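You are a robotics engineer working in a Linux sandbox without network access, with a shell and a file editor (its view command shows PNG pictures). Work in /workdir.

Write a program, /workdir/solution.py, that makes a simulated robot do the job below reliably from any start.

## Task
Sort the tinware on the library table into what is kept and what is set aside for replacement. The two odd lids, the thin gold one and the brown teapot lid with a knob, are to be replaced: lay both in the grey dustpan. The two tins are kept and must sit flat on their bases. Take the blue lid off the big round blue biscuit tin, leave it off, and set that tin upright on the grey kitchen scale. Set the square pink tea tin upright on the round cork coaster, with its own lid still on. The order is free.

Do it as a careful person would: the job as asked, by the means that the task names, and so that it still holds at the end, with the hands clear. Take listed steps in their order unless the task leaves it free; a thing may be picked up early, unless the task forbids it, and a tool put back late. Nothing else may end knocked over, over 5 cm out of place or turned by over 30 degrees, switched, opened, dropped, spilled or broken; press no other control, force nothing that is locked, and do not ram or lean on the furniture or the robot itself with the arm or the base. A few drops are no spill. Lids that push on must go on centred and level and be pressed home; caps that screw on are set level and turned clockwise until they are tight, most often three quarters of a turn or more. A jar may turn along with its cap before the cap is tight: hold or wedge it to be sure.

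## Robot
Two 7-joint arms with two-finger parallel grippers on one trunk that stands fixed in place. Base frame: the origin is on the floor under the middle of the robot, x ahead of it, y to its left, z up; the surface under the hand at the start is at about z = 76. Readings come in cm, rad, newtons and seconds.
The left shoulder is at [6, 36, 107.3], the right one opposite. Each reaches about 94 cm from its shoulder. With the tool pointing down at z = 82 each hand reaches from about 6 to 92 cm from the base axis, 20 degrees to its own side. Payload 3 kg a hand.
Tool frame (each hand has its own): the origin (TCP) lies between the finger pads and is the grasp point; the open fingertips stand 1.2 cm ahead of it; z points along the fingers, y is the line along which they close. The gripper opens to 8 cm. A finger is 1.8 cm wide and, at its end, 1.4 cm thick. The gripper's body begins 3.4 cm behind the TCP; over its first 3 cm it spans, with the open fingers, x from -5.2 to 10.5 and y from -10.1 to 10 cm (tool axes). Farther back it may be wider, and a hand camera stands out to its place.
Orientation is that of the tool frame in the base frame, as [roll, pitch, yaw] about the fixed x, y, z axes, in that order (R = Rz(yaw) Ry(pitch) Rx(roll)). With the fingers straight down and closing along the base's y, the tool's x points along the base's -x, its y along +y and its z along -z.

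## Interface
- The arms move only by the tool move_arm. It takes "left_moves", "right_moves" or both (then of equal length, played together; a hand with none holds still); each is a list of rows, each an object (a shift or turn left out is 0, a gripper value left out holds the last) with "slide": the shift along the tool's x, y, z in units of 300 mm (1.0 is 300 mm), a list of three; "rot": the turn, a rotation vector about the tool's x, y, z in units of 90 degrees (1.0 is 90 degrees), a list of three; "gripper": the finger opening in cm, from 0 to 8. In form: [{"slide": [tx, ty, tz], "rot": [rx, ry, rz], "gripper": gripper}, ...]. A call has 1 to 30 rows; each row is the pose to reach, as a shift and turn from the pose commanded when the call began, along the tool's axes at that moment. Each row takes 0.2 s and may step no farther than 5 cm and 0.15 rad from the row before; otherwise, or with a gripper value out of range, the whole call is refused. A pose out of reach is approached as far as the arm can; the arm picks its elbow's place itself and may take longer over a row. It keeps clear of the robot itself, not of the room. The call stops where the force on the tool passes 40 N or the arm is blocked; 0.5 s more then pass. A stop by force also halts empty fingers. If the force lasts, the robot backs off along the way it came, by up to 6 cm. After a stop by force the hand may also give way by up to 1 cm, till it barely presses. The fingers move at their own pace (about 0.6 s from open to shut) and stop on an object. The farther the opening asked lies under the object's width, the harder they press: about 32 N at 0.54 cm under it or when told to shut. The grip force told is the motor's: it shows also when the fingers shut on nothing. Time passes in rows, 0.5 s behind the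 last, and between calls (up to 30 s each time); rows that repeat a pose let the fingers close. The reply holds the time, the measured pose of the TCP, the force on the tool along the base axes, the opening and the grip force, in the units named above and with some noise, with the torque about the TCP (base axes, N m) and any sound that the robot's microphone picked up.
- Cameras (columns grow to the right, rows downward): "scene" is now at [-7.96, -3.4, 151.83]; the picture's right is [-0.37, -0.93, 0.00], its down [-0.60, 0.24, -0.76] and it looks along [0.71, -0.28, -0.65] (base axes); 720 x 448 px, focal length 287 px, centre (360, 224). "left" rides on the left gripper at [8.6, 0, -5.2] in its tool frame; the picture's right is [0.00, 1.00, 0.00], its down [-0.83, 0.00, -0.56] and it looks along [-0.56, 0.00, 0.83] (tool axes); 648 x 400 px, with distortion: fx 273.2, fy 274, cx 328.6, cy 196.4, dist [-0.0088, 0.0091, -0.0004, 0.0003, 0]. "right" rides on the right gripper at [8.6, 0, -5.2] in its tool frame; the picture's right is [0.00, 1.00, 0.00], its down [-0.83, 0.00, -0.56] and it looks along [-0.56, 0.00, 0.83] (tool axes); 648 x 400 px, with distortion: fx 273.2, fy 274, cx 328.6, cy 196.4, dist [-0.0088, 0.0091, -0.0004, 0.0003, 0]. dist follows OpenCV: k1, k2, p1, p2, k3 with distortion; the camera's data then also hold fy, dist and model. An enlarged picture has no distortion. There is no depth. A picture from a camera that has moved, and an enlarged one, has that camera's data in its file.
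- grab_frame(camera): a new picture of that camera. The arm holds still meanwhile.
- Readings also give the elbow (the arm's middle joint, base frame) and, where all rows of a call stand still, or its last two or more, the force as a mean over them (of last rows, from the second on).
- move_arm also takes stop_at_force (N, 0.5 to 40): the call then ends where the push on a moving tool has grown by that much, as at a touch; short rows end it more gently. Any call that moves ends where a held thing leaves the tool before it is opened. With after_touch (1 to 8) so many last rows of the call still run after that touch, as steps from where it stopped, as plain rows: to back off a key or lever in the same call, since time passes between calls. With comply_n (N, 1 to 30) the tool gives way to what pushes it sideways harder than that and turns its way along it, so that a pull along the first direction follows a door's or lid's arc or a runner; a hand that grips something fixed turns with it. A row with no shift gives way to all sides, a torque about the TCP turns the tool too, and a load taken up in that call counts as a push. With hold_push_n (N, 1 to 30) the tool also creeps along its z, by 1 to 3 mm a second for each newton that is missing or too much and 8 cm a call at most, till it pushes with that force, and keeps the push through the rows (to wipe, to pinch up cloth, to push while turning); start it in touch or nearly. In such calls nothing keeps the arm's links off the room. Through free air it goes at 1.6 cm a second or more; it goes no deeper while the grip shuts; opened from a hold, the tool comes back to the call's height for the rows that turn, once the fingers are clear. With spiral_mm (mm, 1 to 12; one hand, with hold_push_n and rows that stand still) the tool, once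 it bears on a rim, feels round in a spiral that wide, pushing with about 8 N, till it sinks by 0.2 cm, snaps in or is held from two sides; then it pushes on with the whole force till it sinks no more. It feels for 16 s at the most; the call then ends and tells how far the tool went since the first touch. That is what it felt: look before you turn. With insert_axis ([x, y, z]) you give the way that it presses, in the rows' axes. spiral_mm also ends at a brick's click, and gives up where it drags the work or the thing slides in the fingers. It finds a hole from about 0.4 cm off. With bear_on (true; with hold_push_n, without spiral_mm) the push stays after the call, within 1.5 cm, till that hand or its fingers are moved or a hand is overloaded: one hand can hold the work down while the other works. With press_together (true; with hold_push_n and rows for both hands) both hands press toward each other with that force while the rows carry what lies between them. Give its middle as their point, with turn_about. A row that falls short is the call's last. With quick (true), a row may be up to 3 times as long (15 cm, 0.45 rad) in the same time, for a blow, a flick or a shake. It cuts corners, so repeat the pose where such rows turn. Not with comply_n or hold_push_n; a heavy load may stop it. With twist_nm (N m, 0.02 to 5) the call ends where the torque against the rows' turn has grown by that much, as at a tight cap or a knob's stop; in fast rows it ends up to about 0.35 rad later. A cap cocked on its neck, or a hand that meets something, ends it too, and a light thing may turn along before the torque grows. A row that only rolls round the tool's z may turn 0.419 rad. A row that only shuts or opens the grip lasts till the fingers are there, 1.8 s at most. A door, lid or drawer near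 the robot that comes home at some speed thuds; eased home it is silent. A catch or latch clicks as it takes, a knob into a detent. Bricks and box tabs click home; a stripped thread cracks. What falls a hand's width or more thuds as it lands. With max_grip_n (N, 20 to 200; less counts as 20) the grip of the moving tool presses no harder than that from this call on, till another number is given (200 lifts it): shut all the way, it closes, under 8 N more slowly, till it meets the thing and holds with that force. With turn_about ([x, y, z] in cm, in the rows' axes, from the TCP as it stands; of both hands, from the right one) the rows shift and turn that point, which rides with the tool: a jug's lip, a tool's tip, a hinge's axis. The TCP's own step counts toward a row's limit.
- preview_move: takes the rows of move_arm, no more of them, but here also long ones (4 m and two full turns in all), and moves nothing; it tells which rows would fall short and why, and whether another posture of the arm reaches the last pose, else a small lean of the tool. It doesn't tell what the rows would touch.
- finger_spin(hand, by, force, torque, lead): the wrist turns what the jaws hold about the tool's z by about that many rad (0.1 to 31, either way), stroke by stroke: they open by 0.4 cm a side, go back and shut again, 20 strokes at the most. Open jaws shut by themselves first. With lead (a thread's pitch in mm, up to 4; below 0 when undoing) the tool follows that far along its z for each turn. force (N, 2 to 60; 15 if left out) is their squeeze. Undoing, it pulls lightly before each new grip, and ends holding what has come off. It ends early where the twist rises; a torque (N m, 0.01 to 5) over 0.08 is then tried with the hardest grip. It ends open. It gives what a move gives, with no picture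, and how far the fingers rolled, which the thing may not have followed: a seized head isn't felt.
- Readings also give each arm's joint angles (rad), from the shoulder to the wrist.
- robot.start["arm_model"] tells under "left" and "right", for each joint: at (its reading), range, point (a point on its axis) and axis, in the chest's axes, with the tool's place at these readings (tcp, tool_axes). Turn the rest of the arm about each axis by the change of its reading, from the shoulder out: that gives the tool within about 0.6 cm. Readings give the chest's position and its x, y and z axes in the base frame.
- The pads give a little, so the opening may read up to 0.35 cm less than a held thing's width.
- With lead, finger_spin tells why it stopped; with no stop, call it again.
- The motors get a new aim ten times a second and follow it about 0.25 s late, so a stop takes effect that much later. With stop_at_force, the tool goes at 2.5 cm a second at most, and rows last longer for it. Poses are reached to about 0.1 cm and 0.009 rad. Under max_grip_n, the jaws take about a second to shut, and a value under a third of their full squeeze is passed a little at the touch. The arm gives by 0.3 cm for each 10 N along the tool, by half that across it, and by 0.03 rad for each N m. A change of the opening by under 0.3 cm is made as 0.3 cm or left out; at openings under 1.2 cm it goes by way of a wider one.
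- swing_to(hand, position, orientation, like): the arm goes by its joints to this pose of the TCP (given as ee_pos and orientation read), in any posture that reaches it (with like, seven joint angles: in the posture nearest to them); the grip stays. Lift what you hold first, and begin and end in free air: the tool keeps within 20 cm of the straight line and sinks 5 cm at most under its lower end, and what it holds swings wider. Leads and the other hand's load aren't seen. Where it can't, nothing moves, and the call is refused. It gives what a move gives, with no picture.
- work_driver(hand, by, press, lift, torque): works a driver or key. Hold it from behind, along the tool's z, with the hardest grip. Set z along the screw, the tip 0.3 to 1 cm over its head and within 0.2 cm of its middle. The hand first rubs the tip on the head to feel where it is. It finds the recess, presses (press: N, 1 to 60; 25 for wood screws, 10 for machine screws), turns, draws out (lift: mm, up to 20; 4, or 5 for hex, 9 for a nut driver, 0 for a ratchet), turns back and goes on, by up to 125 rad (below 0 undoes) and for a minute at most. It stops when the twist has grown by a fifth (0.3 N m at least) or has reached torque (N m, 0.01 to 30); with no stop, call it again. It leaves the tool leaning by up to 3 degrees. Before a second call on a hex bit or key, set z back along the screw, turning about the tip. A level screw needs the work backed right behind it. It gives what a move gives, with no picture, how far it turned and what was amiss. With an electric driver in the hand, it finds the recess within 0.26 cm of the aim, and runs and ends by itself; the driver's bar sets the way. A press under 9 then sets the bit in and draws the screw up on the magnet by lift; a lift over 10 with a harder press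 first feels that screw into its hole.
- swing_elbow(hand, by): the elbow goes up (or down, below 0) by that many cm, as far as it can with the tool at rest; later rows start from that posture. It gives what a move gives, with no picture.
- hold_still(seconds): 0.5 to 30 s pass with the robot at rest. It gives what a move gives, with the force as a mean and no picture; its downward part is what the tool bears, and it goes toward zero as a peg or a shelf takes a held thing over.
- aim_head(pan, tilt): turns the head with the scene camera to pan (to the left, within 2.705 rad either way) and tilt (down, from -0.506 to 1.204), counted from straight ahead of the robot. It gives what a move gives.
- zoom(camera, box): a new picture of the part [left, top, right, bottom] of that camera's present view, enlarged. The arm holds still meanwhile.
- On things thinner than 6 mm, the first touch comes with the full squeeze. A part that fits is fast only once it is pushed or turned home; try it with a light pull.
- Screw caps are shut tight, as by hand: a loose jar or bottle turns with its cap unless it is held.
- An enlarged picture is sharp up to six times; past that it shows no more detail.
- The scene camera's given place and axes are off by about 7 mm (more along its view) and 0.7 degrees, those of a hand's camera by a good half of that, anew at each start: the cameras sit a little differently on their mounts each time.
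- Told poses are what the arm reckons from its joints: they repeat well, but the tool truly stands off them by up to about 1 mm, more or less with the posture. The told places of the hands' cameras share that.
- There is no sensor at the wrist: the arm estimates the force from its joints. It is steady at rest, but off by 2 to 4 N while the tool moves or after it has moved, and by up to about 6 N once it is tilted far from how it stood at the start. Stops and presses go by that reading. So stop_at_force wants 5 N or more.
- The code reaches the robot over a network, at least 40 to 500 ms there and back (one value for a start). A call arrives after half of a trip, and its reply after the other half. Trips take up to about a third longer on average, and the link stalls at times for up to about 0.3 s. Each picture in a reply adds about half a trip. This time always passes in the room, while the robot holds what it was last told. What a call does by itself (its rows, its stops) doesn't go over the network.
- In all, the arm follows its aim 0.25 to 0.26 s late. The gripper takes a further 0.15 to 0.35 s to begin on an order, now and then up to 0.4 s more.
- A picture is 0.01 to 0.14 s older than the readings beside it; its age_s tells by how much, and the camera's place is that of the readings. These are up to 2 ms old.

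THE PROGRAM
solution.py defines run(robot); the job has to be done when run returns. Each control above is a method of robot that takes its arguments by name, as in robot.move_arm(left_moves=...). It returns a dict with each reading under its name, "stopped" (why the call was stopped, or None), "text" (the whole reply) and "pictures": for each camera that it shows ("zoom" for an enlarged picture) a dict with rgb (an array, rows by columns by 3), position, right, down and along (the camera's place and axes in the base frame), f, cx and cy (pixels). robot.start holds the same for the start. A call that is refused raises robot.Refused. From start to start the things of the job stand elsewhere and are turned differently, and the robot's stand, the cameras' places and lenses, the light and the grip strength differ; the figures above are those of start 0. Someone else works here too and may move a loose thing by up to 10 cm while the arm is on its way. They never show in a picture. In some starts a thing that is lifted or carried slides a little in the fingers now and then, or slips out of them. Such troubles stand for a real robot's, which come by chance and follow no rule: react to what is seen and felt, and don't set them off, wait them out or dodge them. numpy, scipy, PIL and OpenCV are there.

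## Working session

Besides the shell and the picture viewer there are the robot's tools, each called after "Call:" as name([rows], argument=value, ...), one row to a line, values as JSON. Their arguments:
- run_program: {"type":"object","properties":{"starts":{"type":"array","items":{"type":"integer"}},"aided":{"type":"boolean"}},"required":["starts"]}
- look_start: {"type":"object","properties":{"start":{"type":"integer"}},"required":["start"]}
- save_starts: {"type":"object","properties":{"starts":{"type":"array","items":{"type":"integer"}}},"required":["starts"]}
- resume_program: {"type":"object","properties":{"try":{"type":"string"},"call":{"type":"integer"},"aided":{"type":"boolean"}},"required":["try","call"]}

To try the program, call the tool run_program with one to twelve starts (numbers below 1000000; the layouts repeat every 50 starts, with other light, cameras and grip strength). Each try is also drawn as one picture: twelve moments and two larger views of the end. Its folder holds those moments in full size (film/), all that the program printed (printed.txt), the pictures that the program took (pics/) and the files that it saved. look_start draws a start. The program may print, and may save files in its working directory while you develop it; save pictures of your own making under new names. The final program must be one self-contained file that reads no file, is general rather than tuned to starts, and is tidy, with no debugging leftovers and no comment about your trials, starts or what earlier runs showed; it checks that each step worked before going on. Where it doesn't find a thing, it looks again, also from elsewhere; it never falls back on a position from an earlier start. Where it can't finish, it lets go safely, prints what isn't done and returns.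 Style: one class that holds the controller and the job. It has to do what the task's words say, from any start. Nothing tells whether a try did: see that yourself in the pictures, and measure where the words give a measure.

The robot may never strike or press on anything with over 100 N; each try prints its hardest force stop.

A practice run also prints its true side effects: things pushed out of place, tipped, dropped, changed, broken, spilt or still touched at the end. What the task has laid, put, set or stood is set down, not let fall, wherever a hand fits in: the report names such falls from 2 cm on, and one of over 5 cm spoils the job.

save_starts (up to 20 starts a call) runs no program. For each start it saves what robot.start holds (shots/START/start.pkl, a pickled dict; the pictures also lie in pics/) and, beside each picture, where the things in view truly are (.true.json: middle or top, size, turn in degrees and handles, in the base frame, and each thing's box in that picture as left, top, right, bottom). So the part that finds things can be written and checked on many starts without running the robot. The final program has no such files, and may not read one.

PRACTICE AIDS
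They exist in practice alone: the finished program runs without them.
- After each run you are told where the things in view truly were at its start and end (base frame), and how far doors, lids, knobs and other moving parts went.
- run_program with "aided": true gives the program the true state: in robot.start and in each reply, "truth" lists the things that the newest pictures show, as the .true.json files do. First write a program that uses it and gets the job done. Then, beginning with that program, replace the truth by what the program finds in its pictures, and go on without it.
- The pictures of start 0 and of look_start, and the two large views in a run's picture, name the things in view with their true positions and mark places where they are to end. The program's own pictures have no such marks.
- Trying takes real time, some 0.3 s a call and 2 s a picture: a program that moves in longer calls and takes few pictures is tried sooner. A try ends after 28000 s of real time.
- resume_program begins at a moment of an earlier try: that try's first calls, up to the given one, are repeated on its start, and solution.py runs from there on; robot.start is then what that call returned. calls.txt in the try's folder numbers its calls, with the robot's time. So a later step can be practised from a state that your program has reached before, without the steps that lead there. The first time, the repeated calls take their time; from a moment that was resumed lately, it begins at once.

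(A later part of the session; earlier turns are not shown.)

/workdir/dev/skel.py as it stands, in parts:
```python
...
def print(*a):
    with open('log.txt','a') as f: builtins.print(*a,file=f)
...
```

Call:
run_program(starts=[44,45,46,47,48,49])

```text
start 44: the program ran to its end; ended at 332 s after 167 calls; force stops 0; side effects: none; picture: runs/039_start44/film.png
truly, at the start (base frame, cm): wax tin lid middle [45.2, 9.0, 85.2], turned -90.0 degrees; dustpan top [37.0, -37.0, 76.5], turned -90.0 degrees; teapot lid middle [58.0, -22.0, 78.0], turned -90.0 degrees; biscuit tin middle [52.0, 10.0, 80.2], turned -90.0 degrees; kitchen scale pan top [84.8, -1.0, 77.8], turned -90.0 degrees; tea tin middle [33.3, -4.8, 81.6], turned -55.0 degrees; coaster middle [59.4, -9.1, 76.3], turned 103.0 degrees; lid middle [52.0, 10.0, 84.8], turned -90.0 degrees; mug middle [64.0, -36.0, 80.7], turned -70.0 degrees; kettle lid middle [87.4, -35.6, 97.5], turned to -0.0 degrees (shut 0.0, open 82.0); mug middle [69.0, -50.0, 80.7], turned -120.0 degrees; lid middle [33.3, -4.8, 86.7], turned -55.0 degrees; teaspoon middle [54.0, -47.0, 76.7], turned -85.0 degrees; kettle switch middle [76.7, -38.1, 79.8], turned to 0.0 degrees (shut 0.0, open 14.0); dustpan middle [37.0, -33.2, 79.2], turned -90.0 degrees; kettle middle [86.7, -38.3, 87.4], turned -105.0 degrees
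truly, at the end (base frame, cm): wax tin lid middle [42.0, -37.6, 76.8], turned -107.0 degrees; dustpan top [37.0, -37.0, 76.5], turned -90.0 degrees; teapot lid middle [32.1, -37.6, 78.4], turned -90.0 degrees; biscuit tin middle [84.9, -0.2, 82.0], turned -75.0 degrees; tea tin middle [59.2, -8.9, 82.2], turned -45.0 degrees; coaster middle [59.4, -9.1, 76.3], turned 103.0 degrees; teaspoon middle [54.0, -47.0, 76.7], turned -85.0 degrees; book middle [61.0, -68.0, 77.5], turned -179.0 degrees; book middle [62.0, 56.0, 77.5], turned 38.0 degrees; dustpan middle [37.0, -33.2, 79.2], turned -90.0 degrees; lid middle [46.0, 34.1, 77.7], turned -90.0 degrees; water jug middle [63.0, -89.0, 86.5], turned 70.0 degrees; right table drawer middle [41.1, -63.3, 65.3], slid to 0.0 (shut 0.0, open 28.1); felt dauber middle [68.0, 72.0, 78.9], turned -90.0 degrees
truly, parts that move: kettle lid turns from 0 (shut) to 82 (open) degrees: -0 at the start, -0 to -0 on the way, -0 at the end; kettle switch turns from 0 (shut) to 14 (open) degrees: 0 at the start, 0 to 0 on the way, 0 at the end; right table drawer slides from 0 (shut) to 281 (open) mm: 0 at the start, 0 to 0 on the way, 0 at the end; kitchen scale tare button slides from 0 (shut) to 2 (open) mm: -0 at the start, -0 to -0 on the way, -0 at the end; middle table drawer slides from 0 (shut) to 281 (open) mm: 0 at the start, 0 to 0 on the way, 0 at the end; left table drawer slides from 0 (shut) to 281 (open) mm: 0 at the start, 0 to 0 on the way, 0 at the end
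The tinware is sorted.

start 45: the program ran to its end; ended at 418 s after 190 calls; force stops 0; side effects: none; picture: runs/039_start45/film.png
truly, at the start (base frame, cm): wax tin lid middle [40.2, 14.0, 85.2], turned -90.0 degrees; dustpan top [32.0, -32.0, 76.5], turned -90.0 degrees; teapot lid middle [56.5, -16.6, 78.0], turned -92.0 degrees; biscuit tin middle [47.0, 15.0, 80.2], turned -90.0 degrees; kitchen scale pan top [79.8, 4.0, 77.8], turned -90.0 degrees; tea tin middle [22.6, 9.7, 81.6], turned 57.0 degrees; coaster middle [52.4, -3.6, 76.3], turned 153.0 degrees; kettle lid middle [82.4, -30.6, 97.5], turned to -0.0 degrees (shut 0.0, open 82.0); mug middle [59.0, -31.0, 80.7], turned -70.0 degrees; kettle switch middle [71.7, -33.1, 79.8], turned to 0.0 degrees (shut 0.0, open 14.0); kettle middle [81.7, -33.3, 87.4], turned -105.0 degrees; mug middle [64.0, -45.0, 80.7], turned -120.0 degrees; milk jug middle [75.0, -16.0, 81.0], turned 90.0 degrees; lid middle [47.0, 15.0, 84.8], turned -90.0 degrees; kettle base middle [82.5, -30.3, 77.1], turned -105.0 degrees; teaspoon middle [49.0, -42.0, 76.7], turned -85.0 degrees
truly, at the end (base frame, cm): wax tin lid middle [37.1, -32.6, 76.8], turned -91.0 degrees; dustpan top [32.0, -32.0, 76.5], turned -90.0 degrees; teapot lid middle [25.4, -35.6, 78.4], turned -135.0 degrees; biscuit tin middle [80.2, 4.6, 82.0], turned -98.0 degrees; tea tin middle [52.3, -3.8, 82.2], turned 45.0 degrees; coaster middle [52.4, -3.6, 76.3], turned 153.0 degrees; book middle [56.0, -63.0, 77.5], turned -179.0 degrees; book middle [57.0, 61.0, 77.5], turned 38.0 degrees; water jug middle [58.0, -84.0, 86.5], turned 70.0 degrees; teaspoon middle [49.0, -42.0, 76.7], turned -85.0 degrees;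 lid middle [41.9, 38.0, 77.7], turned -90.0 degrees; felt dauber middle [63.0, 77.0, 78.9], turned -90.0 degrees; mug middle [64.0, -45.0, 80.7], turned -120.0 degrees; right table drawer middle [36.1, -58.3, 65.3], slid to 0.0 (shut 0.0, open 28.1)
truly, parts that move: kettle lid turns from 0 (shut) to 82 (open) degrees: -0 at the start, -0 to -0 on the way, -0 at the end; kettle switch turns from 0 (shut) to 14 (open) degrees: 0 at the start, 0 to 0 on the way, 0 at the end; kitchen scale tare button slides from 0 (shut) to 2 (open) mm: -0 at the start, -0 to -0 on the way, -0 at the end; middle table drawer slides from 0 (shut) to 281 (open) mm: 0 at the start, 0 to 0 on the way, 0 at the end; right table drawer slides from 0 (shut) to 281 (open) mm: 0 at the start, 0 to 0 on the way, 0 at the end
The tinware is sorted.

start 46: the program ran to its end; ended at 374 s after 172 calls; force stops 0; side effects: none; picture: runs/039_start46/film.png
truly, at the start (base frame, cm): wax tin lid middle [40.2, 14.0, 85.2], turned -90.0 degrees; dustpan top [32.0, -32.0, 76.5], turned -90.0 degrees; teapot lid middle [59.4, -16.3, 78.0], turned -36.0 degrees; biscuit tin middle [47.0, 15.0, 80.2], turned -90.0 degrees; kitchen scale pan top [79.8, 4.0, 77.8], turned -90.0 degrees; tea tin middle [25.1, -3.5, 81.6], turned 71.0 degrees; coaster middle [57.0, -4.0, 76.3], turned -90.0 degrees; lid middle [47.0, 15.0, 84.8], turned -90.0 degrees; mug middle [59.0, -31.0, 80.7], turned -70.0 degrees; kettle lid middle [82.4, -30.6, 97.5], turned to -0.0 degrees (shut 0.0, open 82.0); milk jug middle [75.0, -16.0, 81.0], turned 90.0 degrees; kettle switch middle [71.7, -33.1, 79.8], turned to 0.0 degrees (shut 0.0, open 14.0); lid middle [25.1, -3.5, 86.7], turned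 71.0 degrees; mug middle [64.0, -45.0, 80.7], turned -120.0 degrees; dustpan middle [32.0, -28.2, 79.2], turned -90.0 degrees; teaspoon middle [49.0, -42.0, 76.7], turned -85.0 degrees
truly, at the end (base frame, cm): wax tin lid middle [38.5, -35.5, 76.8], turned -92.0 degrees; dustpan top [32.0, -32.0, 76.5], turned -90.0 degrees; teapot lid middle [25.5, -35.7, 78.4], turned -80.0 degrees; biscuit tin middle [80.1, 4.3, 82.0], turned -91.0 degrees; tea tin middle [57.1, -4.0, 82.2], turned 60.0 degrees; coaster middle [57.0, -4.0, 76.3], turned -90.0 degrees; book middle [56.0, -63.0, 77.5], turned -179.0 degrees; book middle [57.0, 61.0, 77.5], turned 38.0 degrees; teaspoon middle [49.0, -42.0, 76.7], turned -85.0 degrees; water jug middle [58.0, -84.0, 86.5], turned 70.0 degrees; lid middle [41.0, 39.1, 77.7], turned -90.0 degrees; felt dauber middle [63.0, 77.0, 78.9], turned -90.0 degrees; mug middle [64.0, -45.0, 80.7], turned -120.0 degrees; right table drawer middle [36.1, -58.3, 65.3], slid to 0.0 (shut 0.0, open 28.1); dustpan middle [32.0, -28.2, 79.2], turned -90.0 degrees
truly, parts that move: kettle lid turns from 0 (shut) to 82 (open) degrees: -0 at the start, -0 to -0 on the way, -0 at the end; kettle switch turns from 0 (shut) to 14 (open) degrees: 0 at the start, 0 to 0 on the way, 0 at the end; right table drawer slides from 0 (shut) to 281 (open) mm: 0 at the start, 0 to 0 on the way, 0 at the end; kitchen scale tare button slides from 0 (shut) to 2 (open) mm: -0 at the start, -0 to -0 on the way, -0 at the end; middle table drawer slides from 0 (shut) to 281 (open) mm: 0 at the start, 0 to 0 on the way, 0 at the end; left table drawer slides from 0 (shut) to 281 (open) mm: 0 at the start, 0 to 0 on the way, 0 at the end
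The tinware is sorted.

start 47: the program ran to its end; ended at 389 s after 193 calls; force stops 0; side effects: none; picture: runs/039_start47/film.png
truly, at the start (base frame, cm): wax tin lid middle [50.2, 19.0, 85.2], turned -90.0 degrees; dustpan top [42.0, -27.0, 76.5], turned -90.0 degrees; teapot lid middle [69.9, -13.1, 78.0], turned 2.0 degrees; biscuit tin middle [57.0, 20.0, 80.2], turned -90.0 degrees; kitchen scale pan top [89.8, 9.0, 77.8], turned -90.0 degrees; tea tin middle [37.2, 21.8, 81.6], turned 9.0 degrees; coaster middle [63.1, 2.6, 76.3], turned 6.0 degrees; lid middle [57.0, 20.0, 84.8], turned -90.0 degrees; lid middle [37.2, 21.8, 86.7], turned 9.0 degrees; mug middle [69.0, -26.0, 80.7], turned -70.0 degrees; kettle lid middle [92.4, -25.6, 97.5], turned to -0.0 degrees (shut 0.0, open 82.0); milk jug middle [85.0, -11.0, 81.0], turned 90.0 degrees; kettle switch middle [81.7, -28.1, 79.8], turned to 0.0 degrees (shut 0.0, open 14.0); mug middle [74.0, -40.0, 80.7], turned -120.0 degrees; kettle middle [91.6, -28.3, 87.4], turned -105.0 degrees; teaspoon middle [59.0, -37.0, 76.7], turned -85.0 degrees
truly, at the end (base frame, cm): wax tin lid middle [47.0, -27.3, 76.8], turned -92.0 degrees; dustpan top [42.0, -27.0, 76.5], turned -90.0 degrees; teapot lid middle [37.0, -27.2, 78.4], turned -58.0 degrees; biscuit tin middle [90.3, 9.4, 82.0], turned -94.0 degrees; tea tin middle [62.8, 2.5, 82.2], turned 15.0 degrees; coaster middle [63.1, 2.6, 76.3], turned 6.0 degrees; lid middle [50.9, 44.0, 77.7], turned -90.0 degrees; water jug middle [68.0, -79.0, 86.5], turned 70.0 degrees; book middle [66.0, -58.0, 77.5], turned -179.0 degrees; book middle [67.0, 66.0, 77.5], turned 38.0 degrees
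truly, parts that move: kettle lid turns from 0 (shut) to 82 (open) degrees: -0 at the start, -0 to -0 on the way, -0 at the end; kettle switch turns from 0 (shut) to 14 (open) degrees: 0 at the start, 0 to 0 on the way, 0 at the end; kitchen scale tare button slides from 0 (shut) to 2 (open) mm: -0 at the start, -0 to -0 on the way, -0 at the end; middle table drawer slides from 0 (shut) to 281 (open) mm: 0 at the start, 0 to 0 on the way, 0 at the end; right table drawer slides from 0 (shut) to 281 (open) mm: 0 at the start, 0 to 0 on the way, 0 at the end; left table drawer slides from 0 (shut) to 281 (open) mm: 0 at the start, 0 to 0 on the way, 0 at the end
The tinware is sorted.

start 48: the program ran to its end; ended at 395 s after 171 calls; force stops 0; side effects: none; picture: runs/039_start48/film.png
truly, at the start (base frame, cm): wax tin lid middle [50.2, 19.0, 85.2], turned -90.0 degrees; dustpan top [42.0, -27.0, 76.5], turned -90.0 degrees; teapot lid middle [68.9, -11.4, 78.0], turned -132.0 degrees; biscuit tin middle [57.0, 20.0, 80.2], turned -90.0 degrees; kitchen scale pan top [89.8, 9.0, 77.8], turned -90.0 degrees; tea tin middle [39.3, 21.2, 81.6], turned -73.0 degrees; coaster middle [67.0, 1.0, 76.3], turned -90.0 degrees; lid middle [39.3, 21.2, 86.7], turned -73.0 degrees; lid middle [57.0, 20.0, 84.8], turned -90.0 degrees; mug middle [69.0, -26.0, 80.7], turned -70.0 degrees; milk jug middle [85.0, -11.0, 81.0], turned 90.0 degrees; kettle lid middle [92.4, -25.6, 97.5], turned to -0.0 degrees (shut 0.0, open 82.0); kettle switch middle [81.7, -28.1, 79.8], turned to 0.0 degrees (shut 0.0, open 14.0); kitchen scale tare button middle [79.4, 3.5, 77.9], slid to -0.0 (shut 0.0, open 0.2); dustpan middle [42.0, -23.2, 79.2],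 turned -90.0 degrees; mug middle [74.0, -40.0, 80.7], turned -120.0 degrees
truly, at the end (base frame, cm): wax tin lid middle [47.3, -27.5, 76.8], turned -91.0 degrees; dustpan top [42.0, -27.0, 76.5], turned -90.0 degrees; teapot lid middle [37.2, -27.3, 78.4], turned -90.0 degrees; biscuit tin middle [90.2, 9.5, 82.0], turned -27.0 degrees; tea tin middle [67.0, 1.0, 82.2], turned -60.0 degrees; coaster middle [67.0, 1.0, 76.3], turned -90.0 degrees; lid middle [50.9, 44.1, 77.7], turned -90.0 degrees; water jug middle [68.0, -79.0, 86.5], turned 70.0 degrees; book middle [66.0, -58.0, 77.5], turned -179.0 degrees; book middle [67.0, 66.0, 77.5], turned 38.0 degrees
truly, parts that move: kettle lid turns from 0 (shut) to 82 (open) degrees: -0 at the start, -0 to -0 on the way, -0 at the end; kettle switch turns from 0 (shut) to 14 (open) degrees: 0 at the start, 0 to 0 on the way, 0 at the end; kitchen scale tare button slides from 0 (shut) to 2 (open) mm: -0 at the start, -0 to -0 on the way, -0 at the end; middle table drawer slides from 0 (shut) to 281 (open) mm: 0 at the start, 0 to 0 on the way, 0 at the end; right table drawer slides from 0 (shut) to 281 (open) mm: 0 at the start, 0 to 0 on the way, 0 at the end; left table drawer slides from 0 (shut) to 281 (open) mm: 0 at the start, 0 to 0 on the way, 0 at the end
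The tinware is sorted.

start 49: the program ran to its end; ended at 363 s after 170 calls; force stops 0; side effects: none; picture: runs/039_start49/film.png
truly, at the start (base frame, cm): wax tin lid middle [45.2, 14.0, 85.2], turned -90.0 degrees; dustpan top [36.6, -18.6, 76.5], turned 92.0 degrees; teapot lid middle [56.2, -17.4, 78.0], turned -169.0 degrees; biscuit tin middle [52.0, 15.0, 80.2], turned -90.0 degrees; kitchen scale pan top [84.8, 4.0, 77.8], turned -90.0 degrees; tea tin middle [28.6, 10.9, 81.6], turned 157.0 degrees; coaster middle [63.4, -2.5, 76.3], turned 85.0 degrees; lid middle [52.0, 15.0, 84.8], turned -90.0 degrees; lid middle [28.6, 10.9, 86.7], turned 157.0 degrees; mug middle [64.0, -31.0, 80.7], turned -70.0 degrees; kettle lid middle [87.4, -30.6, 97.5], turned to -0.0 degrees (shut 0.0, open 82.0); milk jug middle [80.0, -16.0, 81.0], turned 90.0 degrees; dustpan middle [36.7, -22.4, 79.2], turned 92.0 degrees; kettle switch middle [76.7, -33.1, 79.8], turned to 0.0 degrees (shut 0.0, open 14.0); kitchen scale tare button middle [74.4, -1.5, 77.9], slid to -0.0 (shut 0.0, open 0.2); mug middle [69.0, -45.0, 80.7], turned -120.0 degrees
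truly, at the end (base frame, cm): wax tin lid middle [31.5, -18.3, 76.8], turned -135.0 degrees; dustpan top [36.6, -18.6, 76.5], turned 92.0 degrees; teapot lid middle [41.4, -17.8, 78.4], turned -169.0 degrees; biscuit tin middle [85.1, 4.6, 82.0], turned -94.0 degrees; tea tin middle [63.4, -2.5, 82.2], turned 150.0 degrees; coaster middle [63.4, -2.5, 76.3], turned 85.0 degrees; book middle [61.0, -63.0, 77.5], turned -179.0 degrees; book middle [62.0, 61.0, 77.5], turned 38.0 degrees; lid middle [46.0, 39.0, 77.7], turned -90.0 degrees; teaspoon middle [54.0, -42.0, 76.7], turned -85.0 degrees; water jug middle [63.0, -84.0, 86.5], turned 70.0 degrees; right table drawer middle [41.1, -58.3, 65.3], slid to 0.0 (shut 0.0, open 28.1)
truly, parts that move: kettle lid turns from 0 (shut) to 82 (open) degrees: -0 at the start, -0 to -0 on the way, -0 at the end; kettle switch turns from 0 (shut) to 14 (open) degrees: 0 at the start, 0 to 0 on the way, 0 at the end; kitchen scale tare button slides from 0 (shut) to 2 (open) mm: -0 at the start, -0 to -0 on the way, -0 at the end; right table drawer slides from 0 (shut) to 281 (open) mm: 0 at the start, 0 to 0 on the way, 0 at the end; middle table drawer slides from 0 (shut) to 281 (open) mm: 0 at the start, 0 to 0 on the way, 0 at the end; left table drawer slides from 0 (shut) to 281 (open) mm: 0 at the start, 0 to 0 on the way, 0 at the end
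The tinware is sorted.
```

```bash
cd /workdir && cat > dev/ends.py <<'E'
import glob,cv2,numpy as np,json,sys
tiles=[]
for d in sorted(glob.glob('runs/03[89]_start*'),key=lambda d:int(d.split('start')[1])):
    f=sorted(glob.glob(d+'/film/*'))
    f=[x for x in f if x.endswith(('png','jpg'))]
    im=cv2.imread(d+'/film.png')
    last=[x for x in f if 'end' not in x][-1]
    im=cv2.imread(last); h,w=im.shape[:2]
    c=im[int(h*.18):int(h*.86),int(w*.14):int(w*.9)]
    c=cv2.resize(c,(500,280),interpolation=cv2.INTER_AREA)
    cv2.putText(c,d.split('start')[1],(5,22),0,0.8,(255,255,255),2); tiles.append(c)
print(f,len(tiles))
while len(tiles)%3: tiles.append(0*tiles[0])
cv2.imwrite('dev/ends.png',np.vstack([np.hstack(tiles[i:i+3]) for i in range(0,len(tiles),3)]))
E
python3 dev/ends.py; cat runs/038_start36/calls.txt | awk '{print $4}' | sort | uniq -c
```

```text
['runs/039_start49/film/00_0s.png', 'runs/039_start49/film/01_23s.png', 'runs/039_start49/film/02_48s.png', 'runs/039_start49/film/03_66s.png', 'runs/039_start49/film/04_89s.png', 'runs/039_start49/film/05_115s.png', 'runs/039_start49/film/06_147s.png', 'runs/039_start49/film/07_176s.png', 'runs/039_start49/film/08_208s.png', 'runs/039_start49/film/09_250s.png', 'runs/039_start49/film/10_315s.png', 'runs/039_start49/film/11_363s.png'] 18
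      1 aim_head
     49 grab_frame
    114 move_arm
      9 preview_move
      1 swing_elbow
      1 swing_to
     16 zoom
```

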